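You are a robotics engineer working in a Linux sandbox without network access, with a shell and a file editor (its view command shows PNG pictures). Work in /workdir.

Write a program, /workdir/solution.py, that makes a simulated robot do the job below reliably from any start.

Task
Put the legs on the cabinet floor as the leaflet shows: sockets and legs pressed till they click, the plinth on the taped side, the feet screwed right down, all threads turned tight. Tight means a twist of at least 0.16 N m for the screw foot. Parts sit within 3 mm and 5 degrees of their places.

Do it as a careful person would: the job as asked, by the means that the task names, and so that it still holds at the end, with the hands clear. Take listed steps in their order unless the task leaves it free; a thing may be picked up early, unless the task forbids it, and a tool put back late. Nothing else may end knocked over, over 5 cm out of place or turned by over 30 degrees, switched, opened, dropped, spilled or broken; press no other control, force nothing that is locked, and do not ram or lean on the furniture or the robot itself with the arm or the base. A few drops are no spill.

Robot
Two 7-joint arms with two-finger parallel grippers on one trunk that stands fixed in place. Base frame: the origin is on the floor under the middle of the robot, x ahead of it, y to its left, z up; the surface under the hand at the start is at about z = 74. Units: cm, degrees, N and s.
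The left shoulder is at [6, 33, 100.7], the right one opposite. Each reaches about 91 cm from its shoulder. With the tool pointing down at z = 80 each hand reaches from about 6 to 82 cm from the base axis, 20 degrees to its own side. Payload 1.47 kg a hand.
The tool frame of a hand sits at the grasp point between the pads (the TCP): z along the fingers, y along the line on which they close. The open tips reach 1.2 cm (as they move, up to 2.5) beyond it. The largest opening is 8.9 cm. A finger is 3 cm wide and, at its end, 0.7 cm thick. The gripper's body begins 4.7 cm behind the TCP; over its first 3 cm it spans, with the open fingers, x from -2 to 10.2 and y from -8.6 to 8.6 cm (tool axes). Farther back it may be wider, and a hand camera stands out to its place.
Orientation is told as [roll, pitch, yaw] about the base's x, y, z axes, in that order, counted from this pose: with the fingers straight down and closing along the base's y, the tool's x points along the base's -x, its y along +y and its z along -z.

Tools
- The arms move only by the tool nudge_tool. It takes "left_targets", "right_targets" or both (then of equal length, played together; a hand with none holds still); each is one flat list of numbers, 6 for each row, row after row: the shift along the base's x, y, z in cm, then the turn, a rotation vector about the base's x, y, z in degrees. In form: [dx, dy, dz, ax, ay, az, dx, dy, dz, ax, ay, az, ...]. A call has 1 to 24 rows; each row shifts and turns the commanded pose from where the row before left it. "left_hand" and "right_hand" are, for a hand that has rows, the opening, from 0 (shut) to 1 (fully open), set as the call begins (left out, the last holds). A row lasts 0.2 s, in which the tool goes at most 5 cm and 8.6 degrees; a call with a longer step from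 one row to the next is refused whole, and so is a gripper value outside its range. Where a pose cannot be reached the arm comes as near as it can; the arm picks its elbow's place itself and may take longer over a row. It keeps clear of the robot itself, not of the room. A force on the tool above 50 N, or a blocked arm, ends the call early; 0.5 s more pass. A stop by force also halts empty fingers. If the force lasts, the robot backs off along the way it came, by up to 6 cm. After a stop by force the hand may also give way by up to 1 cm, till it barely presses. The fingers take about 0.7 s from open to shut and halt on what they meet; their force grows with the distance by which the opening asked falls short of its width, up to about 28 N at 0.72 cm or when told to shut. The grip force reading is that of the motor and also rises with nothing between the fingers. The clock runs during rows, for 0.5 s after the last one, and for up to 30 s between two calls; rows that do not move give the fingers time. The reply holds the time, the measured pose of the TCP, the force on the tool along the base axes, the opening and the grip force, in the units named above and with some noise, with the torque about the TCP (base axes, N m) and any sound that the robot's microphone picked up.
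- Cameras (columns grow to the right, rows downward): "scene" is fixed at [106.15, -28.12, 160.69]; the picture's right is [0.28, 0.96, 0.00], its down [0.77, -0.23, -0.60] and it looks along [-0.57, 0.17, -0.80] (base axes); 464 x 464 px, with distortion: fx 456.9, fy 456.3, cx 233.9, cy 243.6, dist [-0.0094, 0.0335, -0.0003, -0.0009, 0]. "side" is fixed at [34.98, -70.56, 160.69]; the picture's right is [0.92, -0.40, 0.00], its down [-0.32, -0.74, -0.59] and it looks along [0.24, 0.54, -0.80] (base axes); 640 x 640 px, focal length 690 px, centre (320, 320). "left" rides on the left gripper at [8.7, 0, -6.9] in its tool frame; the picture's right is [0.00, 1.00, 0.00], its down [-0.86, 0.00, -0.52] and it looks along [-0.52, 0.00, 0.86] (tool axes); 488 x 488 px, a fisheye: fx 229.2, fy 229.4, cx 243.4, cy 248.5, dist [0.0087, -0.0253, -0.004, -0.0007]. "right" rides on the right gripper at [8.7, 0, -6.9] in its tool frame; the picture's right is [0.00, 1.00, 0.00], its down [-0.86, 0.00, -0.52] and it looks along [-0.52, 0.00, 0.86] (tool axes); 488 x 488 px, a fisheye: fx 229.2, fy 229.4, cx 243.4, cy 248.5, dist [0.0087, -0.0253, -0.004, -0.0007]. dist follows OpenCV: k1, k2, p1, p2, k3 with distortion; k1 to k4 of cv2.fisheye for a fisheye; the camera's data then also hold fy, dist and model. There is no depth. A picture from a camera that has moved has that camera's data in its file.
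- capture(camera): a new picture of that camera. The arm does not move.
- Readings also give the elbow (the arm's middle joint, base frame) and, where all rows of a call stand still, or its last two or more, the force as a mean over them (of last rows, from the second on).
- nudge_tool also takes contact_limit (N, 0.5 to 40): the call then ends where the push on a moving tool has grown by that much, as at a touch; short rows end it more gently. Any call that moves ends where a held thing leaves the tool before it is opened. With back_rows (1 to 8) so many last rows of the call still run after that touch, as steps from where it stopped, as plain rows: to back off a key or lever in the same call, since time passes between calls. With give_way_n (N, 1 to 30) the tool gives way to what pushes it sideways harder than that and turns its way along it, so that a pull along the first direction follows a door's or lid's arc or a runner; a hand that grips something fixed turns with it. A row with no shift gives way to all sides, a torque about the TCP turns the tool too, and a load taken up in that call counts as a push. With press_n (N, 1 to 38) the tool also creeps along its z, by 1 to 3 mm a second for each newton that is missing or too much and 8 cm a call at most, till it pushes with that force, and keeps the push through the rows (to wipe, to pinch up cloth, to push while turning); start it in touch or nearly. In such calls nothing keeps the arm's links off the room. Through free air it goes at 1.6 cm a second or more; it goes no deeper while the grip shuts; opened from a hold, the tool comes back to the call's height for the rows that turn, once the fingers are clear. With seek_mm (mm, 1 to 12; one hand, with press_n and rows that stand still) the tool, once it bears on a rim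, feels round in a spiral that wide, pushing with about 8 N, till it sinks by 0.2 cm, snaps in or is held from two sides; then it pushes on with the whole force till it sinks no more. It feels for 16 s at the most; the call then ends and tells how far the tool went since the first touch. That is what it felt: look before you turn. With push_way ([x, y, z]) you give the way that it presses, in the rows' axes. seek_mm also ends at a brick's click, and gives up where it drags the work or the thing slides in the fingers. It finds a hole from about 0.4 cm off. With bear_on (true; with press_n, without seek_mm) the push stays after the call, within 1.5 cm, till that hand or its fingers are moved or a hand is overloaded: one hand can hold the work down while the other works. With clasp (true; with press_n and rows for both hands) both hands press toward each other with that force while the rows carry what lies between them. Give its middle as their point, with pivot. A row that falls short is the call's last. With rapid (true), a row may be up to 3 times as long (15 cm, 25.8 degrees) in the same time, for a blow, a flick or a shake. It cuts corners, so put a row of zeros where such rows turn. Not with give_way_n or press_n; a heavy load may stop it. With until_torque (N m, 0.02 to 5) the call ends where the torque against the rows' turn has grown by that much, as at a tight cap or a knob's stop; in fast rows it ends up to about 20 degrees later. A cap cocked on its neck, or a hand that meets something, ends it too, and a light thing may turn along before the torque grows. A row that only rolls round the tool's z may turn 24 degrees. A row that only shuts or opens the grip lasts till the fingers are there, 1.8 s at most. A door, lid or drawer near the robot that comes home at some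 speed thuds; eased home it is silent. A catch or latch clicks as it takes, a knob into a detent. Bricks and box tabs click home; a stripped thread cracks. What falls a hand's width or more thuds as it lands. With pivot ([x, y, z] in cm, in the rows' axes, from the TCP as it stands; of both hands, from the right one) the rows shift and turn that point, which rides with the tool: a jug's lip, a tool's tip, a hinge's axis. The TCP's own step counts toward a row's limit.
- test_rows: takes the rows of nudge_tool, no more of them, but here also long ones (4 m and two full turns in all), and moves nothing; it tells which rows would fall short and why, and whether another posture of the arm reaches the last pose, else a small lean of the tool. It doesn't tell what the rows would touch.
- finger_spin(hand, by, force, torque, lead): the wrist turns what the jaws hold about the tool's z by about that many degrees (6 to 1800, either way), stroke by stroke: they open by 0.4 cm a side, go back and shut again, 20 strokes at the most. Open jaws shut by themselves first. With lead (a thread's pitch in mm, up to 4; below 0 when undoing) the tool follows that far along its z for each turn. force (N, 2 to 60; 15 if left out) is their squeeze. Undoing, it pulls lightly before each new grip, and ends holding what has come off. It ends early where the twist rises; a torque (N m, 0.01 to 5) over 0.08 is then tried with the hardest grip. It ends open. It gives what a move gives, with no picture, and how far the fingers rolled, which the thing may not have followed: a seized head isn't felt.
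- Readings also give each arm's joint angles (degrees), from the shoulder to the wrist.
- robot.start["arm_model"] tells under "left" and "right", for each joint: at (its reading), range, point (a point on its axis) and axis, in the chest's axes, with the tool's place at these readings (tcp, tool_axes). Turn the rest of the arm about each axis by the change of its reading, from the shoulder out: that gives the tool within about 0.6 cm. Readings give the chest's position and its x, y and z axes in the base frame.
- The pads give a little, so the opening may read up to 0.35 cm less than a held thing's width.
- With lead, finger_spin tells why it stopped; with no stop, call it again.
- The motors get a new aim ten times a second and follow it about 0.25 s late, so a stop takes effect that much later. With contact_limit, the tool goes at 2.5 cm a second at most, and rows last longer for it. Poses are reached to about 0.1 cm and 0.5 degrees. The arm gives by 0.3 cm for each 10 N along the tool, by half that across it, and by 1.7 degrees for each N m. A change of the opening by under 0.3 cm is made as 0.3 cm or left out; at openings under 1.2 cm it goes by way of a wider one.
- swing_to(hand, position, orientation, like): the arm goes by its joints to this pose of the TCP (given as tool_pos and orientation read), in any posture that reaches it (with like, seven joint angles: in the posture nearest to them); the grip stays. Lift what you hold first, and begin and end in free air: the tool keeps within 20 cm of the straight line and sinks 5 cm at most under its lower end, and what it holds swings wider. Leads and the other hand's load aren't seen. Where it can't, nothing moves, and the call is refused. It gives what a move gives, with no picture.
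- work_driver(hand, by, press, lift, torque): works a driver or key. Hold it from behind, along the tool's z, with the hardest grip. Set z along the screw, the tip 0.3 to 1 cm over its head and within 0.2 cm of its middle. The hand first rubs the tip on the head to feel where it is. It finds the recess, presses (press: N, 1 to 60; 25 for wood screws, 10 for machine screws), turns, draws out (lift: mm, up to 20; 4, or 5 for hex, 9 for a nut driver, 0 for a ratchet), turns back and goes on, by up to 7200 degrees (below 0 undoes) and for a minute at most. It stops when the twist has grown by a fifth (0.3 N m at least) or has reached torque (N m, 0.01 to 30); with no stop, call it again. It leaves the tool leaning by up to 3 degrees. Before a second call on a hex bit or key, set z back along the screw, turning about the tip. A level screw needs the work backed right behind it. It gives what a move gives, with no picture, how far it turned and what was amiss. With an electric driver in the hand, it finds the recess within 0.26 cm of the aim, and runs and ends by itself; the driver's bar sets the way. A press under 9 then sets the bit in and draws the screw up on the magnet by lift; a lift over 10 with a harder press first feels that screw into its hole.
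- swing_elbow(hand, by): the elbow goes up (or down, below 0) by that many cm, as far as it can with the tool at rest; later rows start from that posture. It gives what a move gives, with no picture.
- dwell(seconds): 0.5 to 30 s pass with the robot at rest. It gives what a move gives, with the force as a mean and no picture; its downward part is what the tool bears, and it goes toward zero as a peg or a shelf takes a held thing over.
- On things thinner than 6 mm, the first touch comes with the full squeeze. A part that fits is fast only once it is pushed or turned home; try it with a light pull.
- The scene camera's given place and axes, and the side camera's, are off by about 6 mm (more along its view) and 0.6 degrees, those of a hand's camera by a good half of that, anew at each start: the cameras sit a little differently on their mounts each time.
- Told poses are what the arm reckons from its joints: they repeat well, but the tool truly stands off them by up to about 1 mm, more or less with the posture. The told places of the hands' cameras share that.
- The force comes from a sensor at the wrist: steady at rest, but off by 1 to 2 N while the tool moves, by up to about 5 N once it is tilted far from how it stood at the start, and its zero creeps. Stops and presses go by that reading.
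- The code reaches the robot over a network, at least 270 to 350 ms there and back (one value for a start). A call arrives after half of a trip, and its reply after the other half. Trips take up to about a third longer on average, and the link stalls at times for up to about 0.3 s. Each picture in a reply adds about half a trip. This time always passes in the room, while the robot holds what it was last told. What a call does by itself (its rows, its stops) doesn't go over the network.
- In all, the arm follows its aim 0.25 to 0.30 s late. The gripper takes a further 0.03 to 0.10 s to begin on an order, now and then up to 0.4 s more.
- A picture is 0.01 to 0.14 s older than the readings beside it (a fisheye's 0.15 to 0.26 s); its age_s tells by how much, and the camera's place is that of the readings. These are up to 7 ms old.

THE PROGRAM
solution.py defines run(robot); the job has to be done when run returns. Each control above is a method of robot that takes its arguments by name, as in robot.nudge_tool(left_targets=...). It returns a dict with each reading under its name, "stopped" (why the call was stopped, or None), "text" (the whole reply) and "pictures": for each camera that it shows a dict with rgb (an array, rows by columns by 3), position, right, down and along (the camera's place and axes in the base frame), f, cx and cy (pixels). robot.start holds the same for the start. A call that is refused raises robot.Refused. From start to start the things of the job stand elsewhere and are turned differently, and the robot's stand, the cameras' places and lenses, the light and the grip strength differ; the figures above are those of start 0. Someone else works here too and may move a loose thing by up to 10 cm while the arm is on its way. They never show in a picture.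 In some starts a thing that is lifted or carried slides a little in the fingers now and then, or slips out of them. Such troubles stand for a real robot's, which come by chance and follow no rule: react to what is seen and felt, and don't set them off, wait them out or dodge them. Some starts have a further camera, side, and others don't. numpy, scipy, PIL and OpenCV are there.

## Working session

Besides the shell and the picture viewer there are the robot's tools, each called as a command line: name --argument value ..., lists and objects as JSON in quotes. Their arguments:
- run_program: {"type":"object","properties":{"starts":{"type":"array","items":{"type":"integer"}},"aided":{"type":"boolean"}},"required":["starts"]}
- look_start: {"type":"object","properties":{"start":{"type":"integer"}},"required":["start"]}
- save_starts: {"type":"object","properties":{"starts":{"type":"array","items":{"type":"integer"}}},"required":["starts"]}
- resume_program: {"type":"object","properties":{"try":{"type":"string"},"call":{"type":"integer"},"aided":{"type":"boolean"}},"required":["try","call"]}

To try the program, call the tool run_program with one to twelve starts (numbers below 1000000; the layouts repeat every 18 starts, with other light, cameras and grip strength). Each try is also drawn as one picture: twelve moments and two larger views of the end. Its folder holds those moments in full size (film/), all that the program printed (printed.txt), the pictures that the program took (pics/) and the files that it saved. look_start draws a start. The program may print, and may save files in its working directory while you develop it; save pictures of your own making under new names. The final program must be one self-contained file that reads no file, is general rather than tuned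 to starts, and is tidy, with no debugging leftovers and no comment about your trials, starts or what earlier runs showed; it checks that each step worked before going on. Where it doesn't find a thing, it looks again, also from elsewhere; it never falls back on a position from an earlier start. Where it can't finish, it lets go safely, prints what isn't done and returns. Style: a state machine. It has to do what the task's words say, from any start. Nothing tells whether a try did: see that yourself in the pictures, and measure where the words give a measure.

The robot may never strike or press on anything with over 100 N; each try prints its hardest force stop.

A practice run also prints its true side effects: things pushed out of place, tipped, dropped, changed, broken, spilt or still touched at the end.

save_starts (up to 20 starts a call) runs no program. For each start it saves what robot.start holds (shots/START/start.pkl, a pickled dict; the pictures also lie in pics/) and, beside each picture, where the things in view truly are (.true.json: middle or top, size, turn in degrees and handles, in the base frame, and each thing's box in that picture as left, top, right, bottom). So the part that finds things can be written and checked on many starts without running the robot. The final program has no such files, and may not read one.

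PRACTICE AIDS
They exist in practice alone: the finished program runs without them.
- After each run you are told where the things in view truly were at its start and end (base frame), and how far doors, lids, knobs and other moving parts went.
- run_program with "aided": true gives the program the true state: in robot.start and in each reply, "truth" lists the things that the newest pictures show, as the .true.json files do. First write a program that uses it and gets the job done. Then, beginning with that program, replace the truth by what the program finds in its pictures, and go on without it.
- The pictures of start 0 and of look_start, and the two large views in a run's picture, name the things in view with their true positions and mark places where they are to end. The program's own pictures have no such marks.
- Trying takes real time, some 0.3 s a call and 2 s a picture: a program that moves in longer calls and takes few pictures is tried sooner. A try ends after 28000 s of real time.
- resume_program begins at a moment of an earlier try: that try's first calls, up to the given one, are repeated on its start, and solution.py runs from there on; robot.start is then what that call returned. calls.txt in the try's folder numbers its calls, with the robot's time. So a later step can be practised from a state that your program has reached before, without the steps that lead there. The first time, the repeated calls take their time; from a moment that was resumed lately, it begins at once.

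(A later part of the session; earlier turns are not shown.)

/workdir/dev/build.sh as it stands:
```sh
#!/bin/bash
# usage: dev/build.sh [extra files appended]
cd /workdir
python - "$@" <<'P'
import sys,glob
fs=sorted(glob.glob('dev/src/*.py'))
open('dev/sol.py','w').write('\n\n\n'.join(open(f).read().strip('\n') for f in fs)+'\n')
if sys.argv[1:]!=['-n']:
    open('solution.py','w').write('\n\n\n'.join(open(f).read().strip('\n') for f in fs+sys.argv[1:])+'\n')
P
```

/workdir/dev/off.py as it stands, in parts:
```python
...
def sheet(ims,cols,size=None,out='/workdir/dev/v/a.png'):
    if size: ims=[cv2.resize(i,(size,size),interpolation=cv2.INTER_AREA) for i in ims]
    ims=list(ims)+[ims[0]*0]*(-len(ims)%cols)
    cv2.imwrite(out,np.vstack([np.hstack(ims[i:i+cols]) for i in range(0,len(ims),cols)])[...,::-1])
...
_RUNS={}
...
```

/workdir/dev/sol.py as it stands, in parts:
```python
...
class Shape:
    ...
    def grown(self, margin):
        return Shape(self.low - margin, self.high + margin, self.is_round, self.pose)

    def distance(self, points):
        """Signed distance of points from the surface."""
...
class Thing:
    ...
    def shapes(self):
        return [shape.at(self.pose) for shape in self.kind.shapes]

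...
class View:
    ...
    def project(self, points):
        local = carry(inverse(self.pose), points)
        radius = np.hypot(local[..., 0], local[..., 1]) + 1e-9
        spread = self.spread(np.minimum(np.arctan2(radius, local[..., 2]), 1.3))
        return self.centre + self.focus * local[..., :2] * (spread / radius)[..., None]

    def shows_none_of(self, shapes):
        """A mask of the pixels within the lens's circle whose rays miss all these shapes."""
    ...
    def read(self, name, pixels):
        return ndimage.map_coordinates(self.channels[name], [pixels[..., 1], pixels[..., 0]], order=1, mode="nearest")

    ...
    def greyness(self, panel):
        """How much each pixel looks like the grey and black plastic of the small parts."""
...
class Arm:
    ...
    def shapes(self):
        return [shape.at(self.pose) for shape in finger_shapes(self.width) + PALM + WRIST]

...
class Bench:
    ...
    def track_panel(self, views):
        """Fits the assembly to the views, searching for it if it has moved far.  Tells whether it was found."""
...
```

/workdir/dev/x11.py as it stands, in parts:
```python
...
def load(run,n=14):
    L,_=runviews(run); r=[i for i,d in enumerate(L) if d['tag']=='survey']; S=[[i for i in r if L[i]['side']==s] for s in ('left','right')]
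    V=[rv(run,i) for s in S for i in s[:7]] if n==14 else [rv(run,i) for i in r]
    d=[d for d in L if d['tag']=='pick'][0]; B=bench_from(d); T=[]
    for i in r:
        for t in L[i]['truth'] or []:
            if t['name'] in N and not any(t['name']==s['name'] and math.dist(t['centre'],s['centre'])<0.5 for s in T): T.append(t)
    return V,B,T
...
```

View /workdir/dev/v/drop9.png

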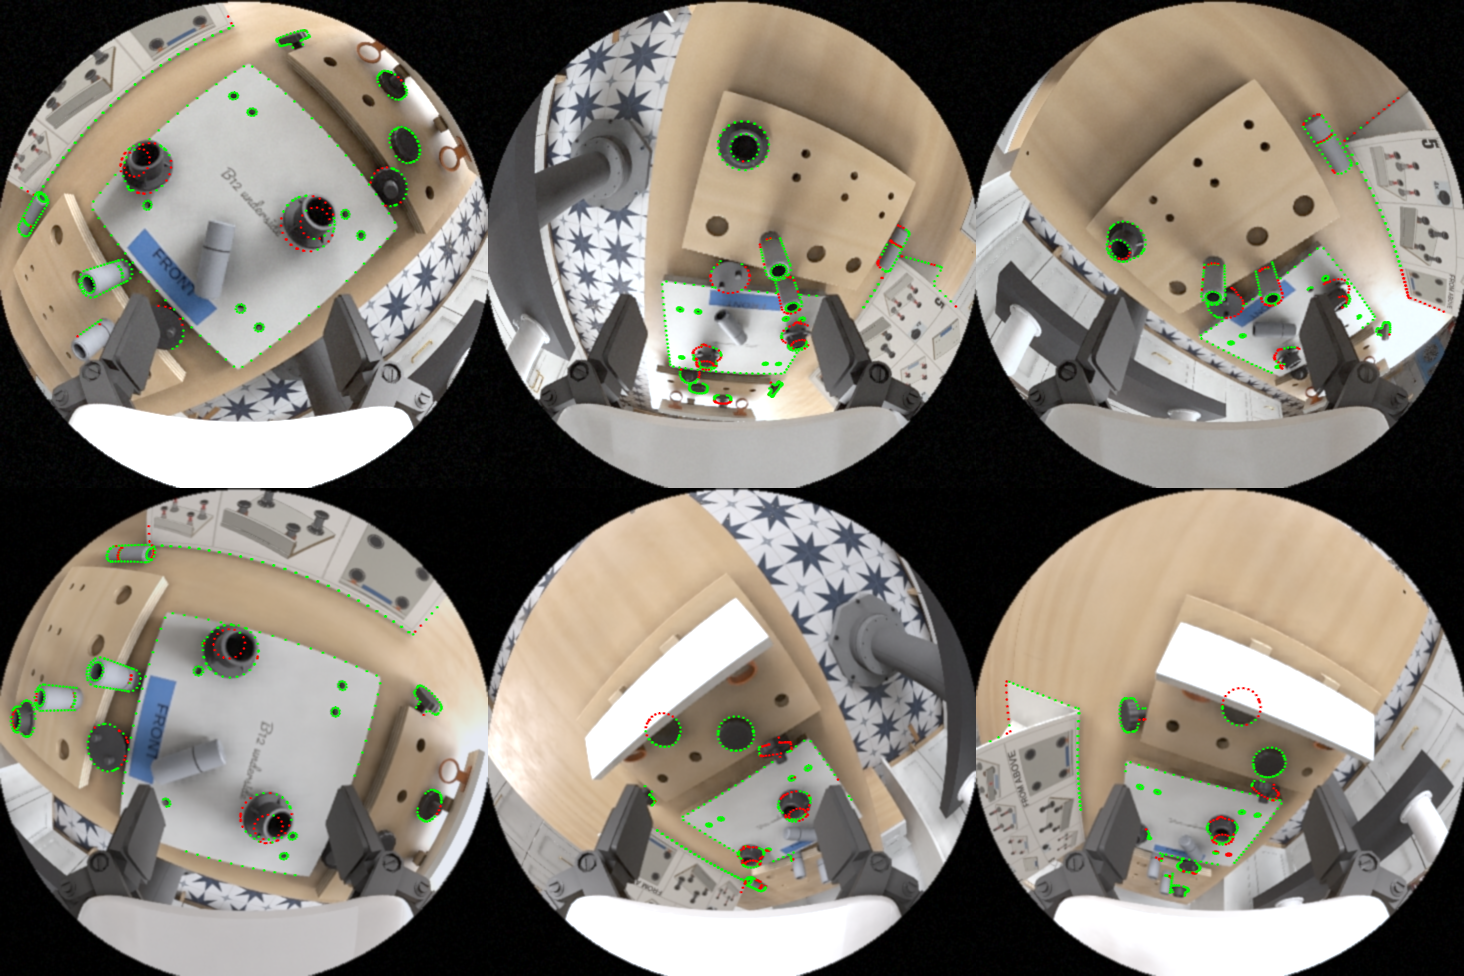

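View /workdir/dev/v/drop3.png

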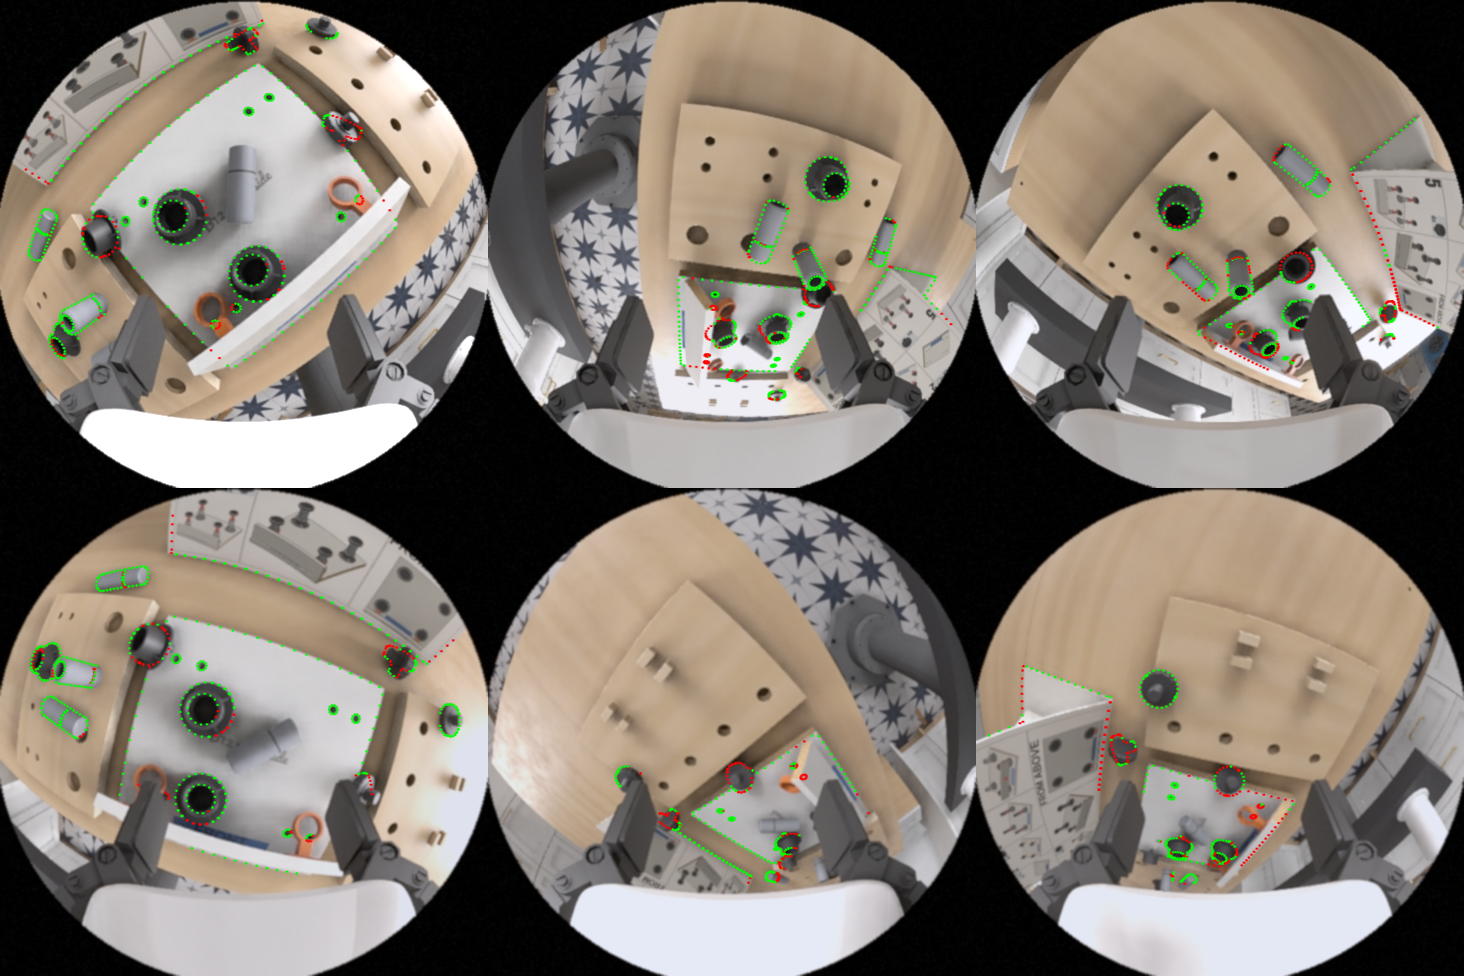

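```bash
cd /workdir; sed -n 19,127p dev/src/30_camera.py; sed -n 140,177p dev/src/30_camera.py
```

```text
class Camera:
    """What has been learnt about a hand's camera: its true place on its mount and its colour cast."""

    def __init__(self):
        self.mount = np.eye(4)
        self.gains = None


class View:
    """A hand camera's picture, with its colours scaled so that the table reads as WOOD."""

    def __init__(self, picture, camera, screens):
        self.picture, self.camera = picture, camera
        self.told = pose_of(picture["position"], np.array([picture[name] for name in ("right", "down", "along")]).T)
        self.focus = np.array([picture["f"], picture.get("fy", picture["f"])])
        self.centre = np.array([picture["cx"], picture["cy"]])
        self.rgb = cv2.GaussianBlur(picture["rgb"].astype(np.float32), (0, 0), 0.7)
        self.is_open = self.shows_none_of([shape.grown(0.15) for shape in screens])
        self.balance()
        self.channels = {name: self.rgb @ np.float32(mix) for name, mix in CHANNELS.items()}
        self.warmth = self.channels["warmth"] = self.channels["warm"] / (self.channels["light"] + 0.1)

    @property
    def pose(self):
        return self.told @ self.camera.mount

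    @property
    def eye(self):
        return self.pose[:3, 3]

    def spread(self, angle):
        """How far from the picture's centre a ray at this angle lands, in focal lengths."""
        bends = self.picture.get("dist", (0, 0))
        if self.picture.get("model") == "fisheye":
            return angle * np.polyval(np.r_[bends[::-1], 1], angle ** 2)
        slope = np.tan(angle)
        return slope * (1 + bends[0] * slope ** 2 + bends[1] * slope ** 4)

    def project(self, points):
        local = carry(inverse(self.pose), points)
        radius = np.hypot(local[..., 0], local[..., 1]) + 1e-9
        spread = self.spread(np.minimum(np.arctan2(radius, local[..., 2]), 1.3))
        return self.centre + self.focus * local[..., :2] * (spread / radius)[..., None]

    def shows_none_of(self, shapes):
        """A mask of the pixels within the lens's circle whose rays miss all these shapes."""
        height, width = self.rgb.shape[:2]
        slopes = (flat_grid(np.arange(1.0, width, 3), np.arange(1.0, height, 3), 0)[..., :2] - self.centre) / self.focus
        spread = np.linalg.norm(slopes, axis=-1, keepdims=True)
        angles = np.linspace(0, 1.3, 131)
        angle = np.interp(spread, self.spread(angles), angles)
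        rays = carry(self.pose, np.concatenate([unit(slopes) * np.sin(angle), np.cos(angle)], axis=-1))
        mask = (spread[..., 0] * self.focus[0] < 0.48 * width) & ~blocked(shapes, self.eye, rays, np.inf)
        mask = np.kron(mask.T, np.ones((3, 3), bool))
        mask = np.pad(mask, (0, 3))[:height, :width]
        mask[[0, -1]] = mask[:, [0, -1]] = False
        return mask

    def balance(self):
        camera = self.camera
        pixels = self.project(flat_grid(np.arange(42.0, 90), np.arange(-60.0, 45), TABLE_TOP))
        colours = self.pick(self.rgb, pixels[self.pick(self.is_open, pixels)]) + 1
        if camera.gains is None:
            warmth = np.log(colours[:, 0] / colours[:, 2])
            camera.gains = WOOD / np.median(colours[warmth > np.percentile(warmth, 45)], axis=0)
        colours = colours * camera.gains
        is_wood = np.abs(np.log(colours[:, 0] / colours[:, 2] * WOOD[2] / WOOD[0])) < 0.12
        if is_wood.sum() > 100:
            camera.gains = camera.gains / np.median(colours[is_wood, 1])
        self.rgb *= np.float32(camera.gains)

    @staticmethod
    def pick(image, pixels):
        columns, rows = np.moveaxis(pixels.round().astype(int), -1, 0)
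        return image[rows.clip(0, image.shape[0] - 1), columns.clip(0, image.shape[1] - 1)]

    def read(self, name, pixels):
        return ndimage.map_coordinates(self.channels[name], [pixels[..., 1], pixels[..., 0]], order=1, mode="nearest")

    def steps(self, look, lines):
        """The steps of colour along lines that cross an edge outward.

        Grey plastic is a little bluer than the white panel, and may be lighter or darker than it.
        """
        values = self.read(look[0], lines) * look[1]
        steps = values[:, 4:] - values[:, :-4]
        if look is GREY:
            light = np.log(self.read("light", lines) + 0.2)
            on_wood = values[:, len(values[0]) // 2:].max(axis=1, keepdims=True) > 0.22
            return np.where(on_wood, steps, 1.5 * steps + 0.3 * np.abs(light[:, 4:] - light[:, :-4]))
        return steps

    def sees(self, points, shapes=()):
        return self.pick(self.is_open, self.project(points)) & ~blocked(shapes, self.eye, points, 0.99)

    def greyness(self, panel):
        """How much each pixel looks like the grey and black plastic of the small parts."""
        light = self.channels["light"]
        on_panel = self.is_open & ~self.shows_none_of([panel.shapes[0].grown(0.3)])
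        white = np.median(light[on_panel]) if on_panel.sum() > 200 else 1.5
        is_dim = np.where(on_panel, ramp(light / white + 1.5 * np.minimum(self.warmth, 0), 0.75, 0.6),
                          ramp(light, 2.0, 1.6))
        return ramp(self.warmth, 0.26, 0.14) * ramp(self.warmth, -0.5, -0.35) * is_dim

    @cached_property
    def whiteness(self):
        """From 1 on white or taped faces to -1 on wood; 0 where it is too dark to tell."""
        return (2 * ramp(self.warmth, 0.28, 0.14) - 1) * ramp(self.channels["light"], 0.3, 0.6)

def creases(shape, eye):
    """Points and directions of the lines on a shape that may form its outline."""
    half = shape.half
    if shape.is_round:
        count = int(np.clip(10 * half[0], 8, 24))
        rim = ring(count)
        points, along = [rim * half[0] + Z * half[2] * side for side in (1, -1)], [np.cross(Z, rim)] * 2
        start = carry(shape.into, eye) - shape.middle
        away, steps = math.hypot(start[0], start[1]), round(half[2] * 3)
        for side in (1, -1) if away > half[0] and steps else ():
            angle = math.atan2(start[1], start[0]) + side * math.acos(half[0] / away)
            heights = ((np.arange(steps) + 0.5) / steps * 2 - 1) * half[2]
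            points.append(turn(Z * angle) @ X * half[0] + heights[:, None] * Z)
            along.append(np.tile(Z, (steps, 1)))
    else:
        points, along = [], []
        for axis, way in enumerate((X, Y, Z)):
            steps = max(1, round(half[axis] * 1.3))
            line = ((np.arange(steps) + 0.5) / steps * 2 - 1)[:, None] * way * half
            for corner in ((0, 1, 1), (0, 1, -1), (0, -1, 1), (0, -1, -1)):
                points.append(line + np.roll(corner, axis) * half)
                along.append(np.tile(way, (steps, 1)))
    return carry(shape.pose, np.concatenate(points) + shape.middle), np.concatenate(along) @ shape.pose[:3, :3].T


def edges_in_view(thing, view, others):
    """The parts of a thing's outline and of the edges on it that the view should show."""
    kind, eye = thing.kind, carry(inverse(thing.pose), view.eye)
    others = near_sight(others, view.eye, thing.middle, kind.shapes[0].radius + 2)
    edges = [edge.facing(eye) for edge in kind.edges]
    for shape, look in zip(kind.shapes, kind.looks):
        points, along = creases(shape, eye)
        outward = unit(np.cross(along, points - eye))
        outward *= np.sign(((points - shape.centre) * outward).sum(axis=1))[:, None]
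        edges.append(Edge(points, along, outward, look).only(
            ~blocked(kind.shapes, eye, points + 0.04 * outward, np.inf)))
    shown = [edge.only(view.sees(carry(thing.pose, edge.points + 0.2 * edge.outward), others)) for edge in edges]
    return [edge for edge in shown if len(edge.points)]
```

```bash
cd /workdir/dev; cat > x12.py <<'E'
from x11 import *
ims=[]
for s,ks in (('3',(1,8)),('9',(1,8)),('0',(1,8))):
    V,B,T=load('016_start'+s); B.track_panel(V)
    for k in ks:
        v=V[k]; g=v.greyness(B.panel); on=v.is_open&~v.shows_none_of([B.panel.shapes[0].grown(-1)])
        w=np.median(v.warmth[on]); l=np.median(v.channels['light'][on])
        ims.append(np.dstack([np.clip(g,0,1)*255]*3).astype(np.uint8)); ims.append(np.dstack([np.clip((v.warmth-w)*5+0.5,0,1)*255]*3).astype(np.uint8))
        legs=[t for t in T if 'cabinet' in t['name'] and B.panel.shapes[0].distance(np.array([t['centre']]))[0]<2]
        print(s,k,'panel w %.3f l %.2f'%(w,l),[(round(float(v.read('warmth',v.project(np.array([t['centre']])))[0]),3),round(float(v.read('light',v.project(np.array([t['centre']])))[0]),2)) for t in legs])
    off._RUNS.clear()
sheet(ims,4,360)
E
python x12.py
```

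```text
3 1 panel w 0.008 l 1.23 [(-0.078, 0.95)]
3 8 panel w 0.003 l 1.19 [(-0.068, 0.73)]
9 1 panel w 0.012 l 1.28 []
9 8 panel w -0.003 l 1.27 []
0 1 panel w -0.012 l 1.67 [(-0.093, 0.99), (-0.008, 0.61)]
0 8 panel w -0.051 l 1.47 [(-0.13, 0.85), (-0.151, 1.19)]
```

View /workdir/dev/v/a.png

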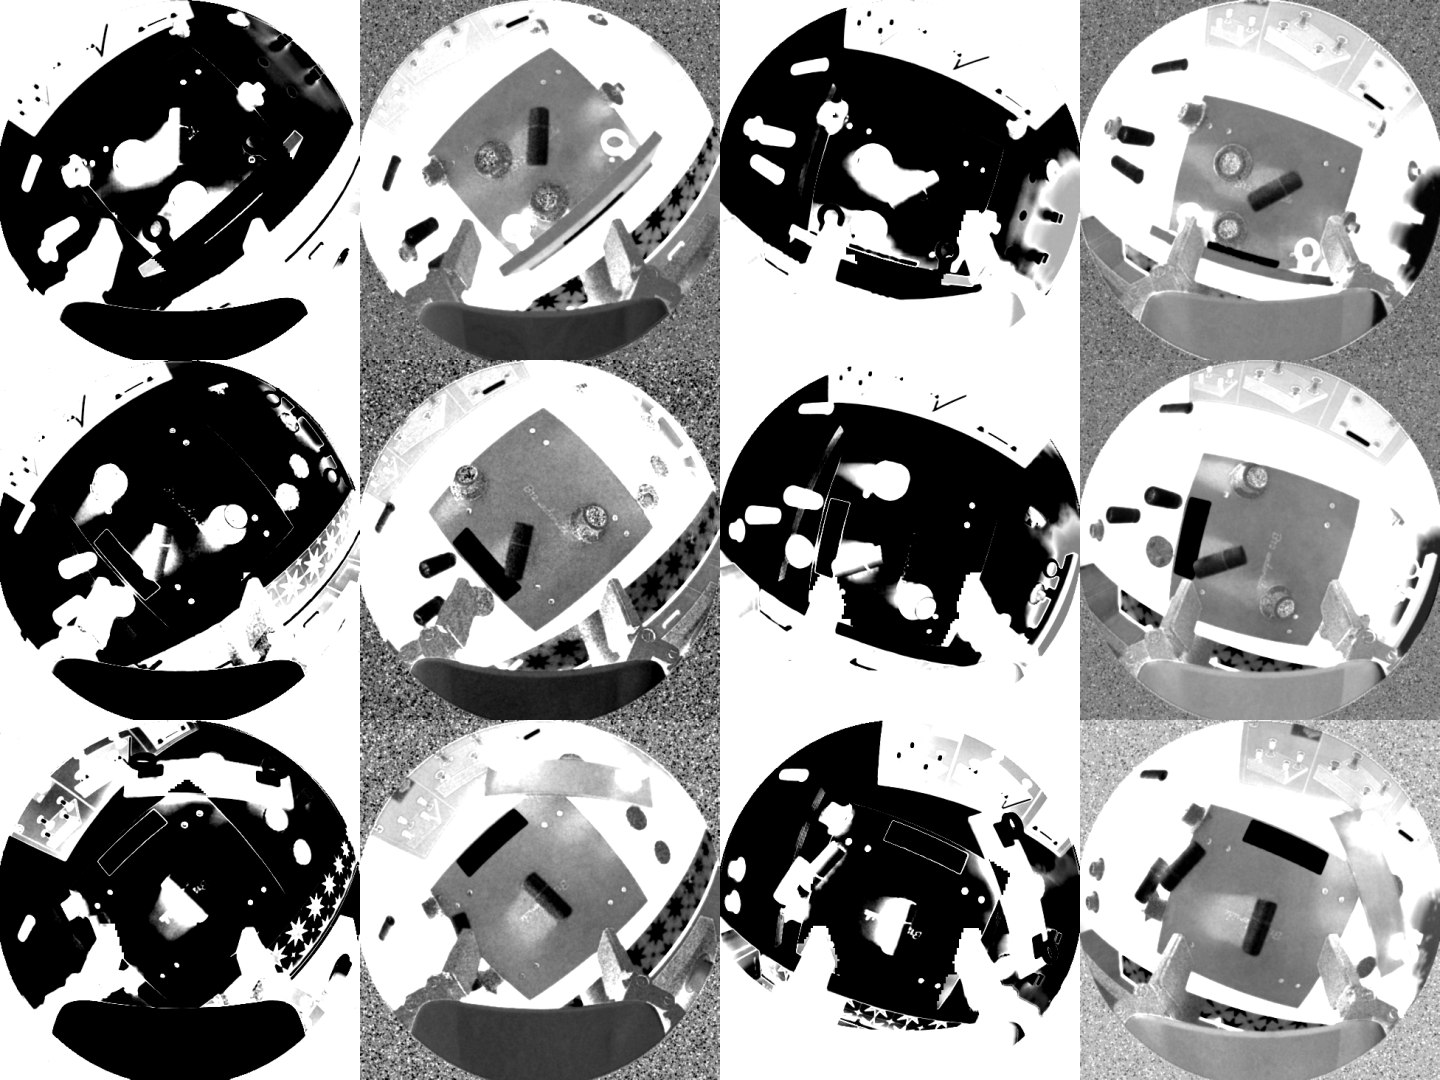

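```bash
cd /workdir; ls; ls dev dev/src dev/keep; wc -l dev/src/*; dev/build.sh; wc solution.py; diff -r dev/src dev/keep/src_015 && echo same
```

```text
dev
pics
runs
shots
solution.py
start0
dev:
a1.py
a2.py
a3.py
a4.py
a5.py
a6.py
a7.py
a8.py
base0.py
build.sh
cam0.py
e1.py
e2.py
e3.py
e4.py
e5.py
e_drop.py
e_elbow.py
ed.py
fk.py
keep
lg.py
log.py
mkaim.py
mont.py
off.py
plan.py
rep.py
sol.py
src
sw.py
t1.py
t2.py
t3.py
t4.py
t5.py
t6.py
t7.py
tr.py
truth.py
truth.txt
v
x1.py
x10.py
x11.py
x12.py
x2.py
x3.py
x4.py
x5.py
x6.py
x7.py
x8.py
x9.py

dev/keep:
src_015

dev/src:
10_geometry.py
20_models.py
30_camera.py
40_finding.py
50_arms.py
60_planning.py
70_bench.py
80_job.py
  184 dev/src/10_geometry.py
  163 dev/src/20_models.py
  280 dev/src/30_camera.py
  272 dev/src/40_finding.py
  242 dev/src/50_arms.py
  242 dev/src/60_planning.py
  170 dev/src/70_bench.py
  491 dev/src/80_job.py
 2044 total
 2058 11474 96270 solution.py
same
```

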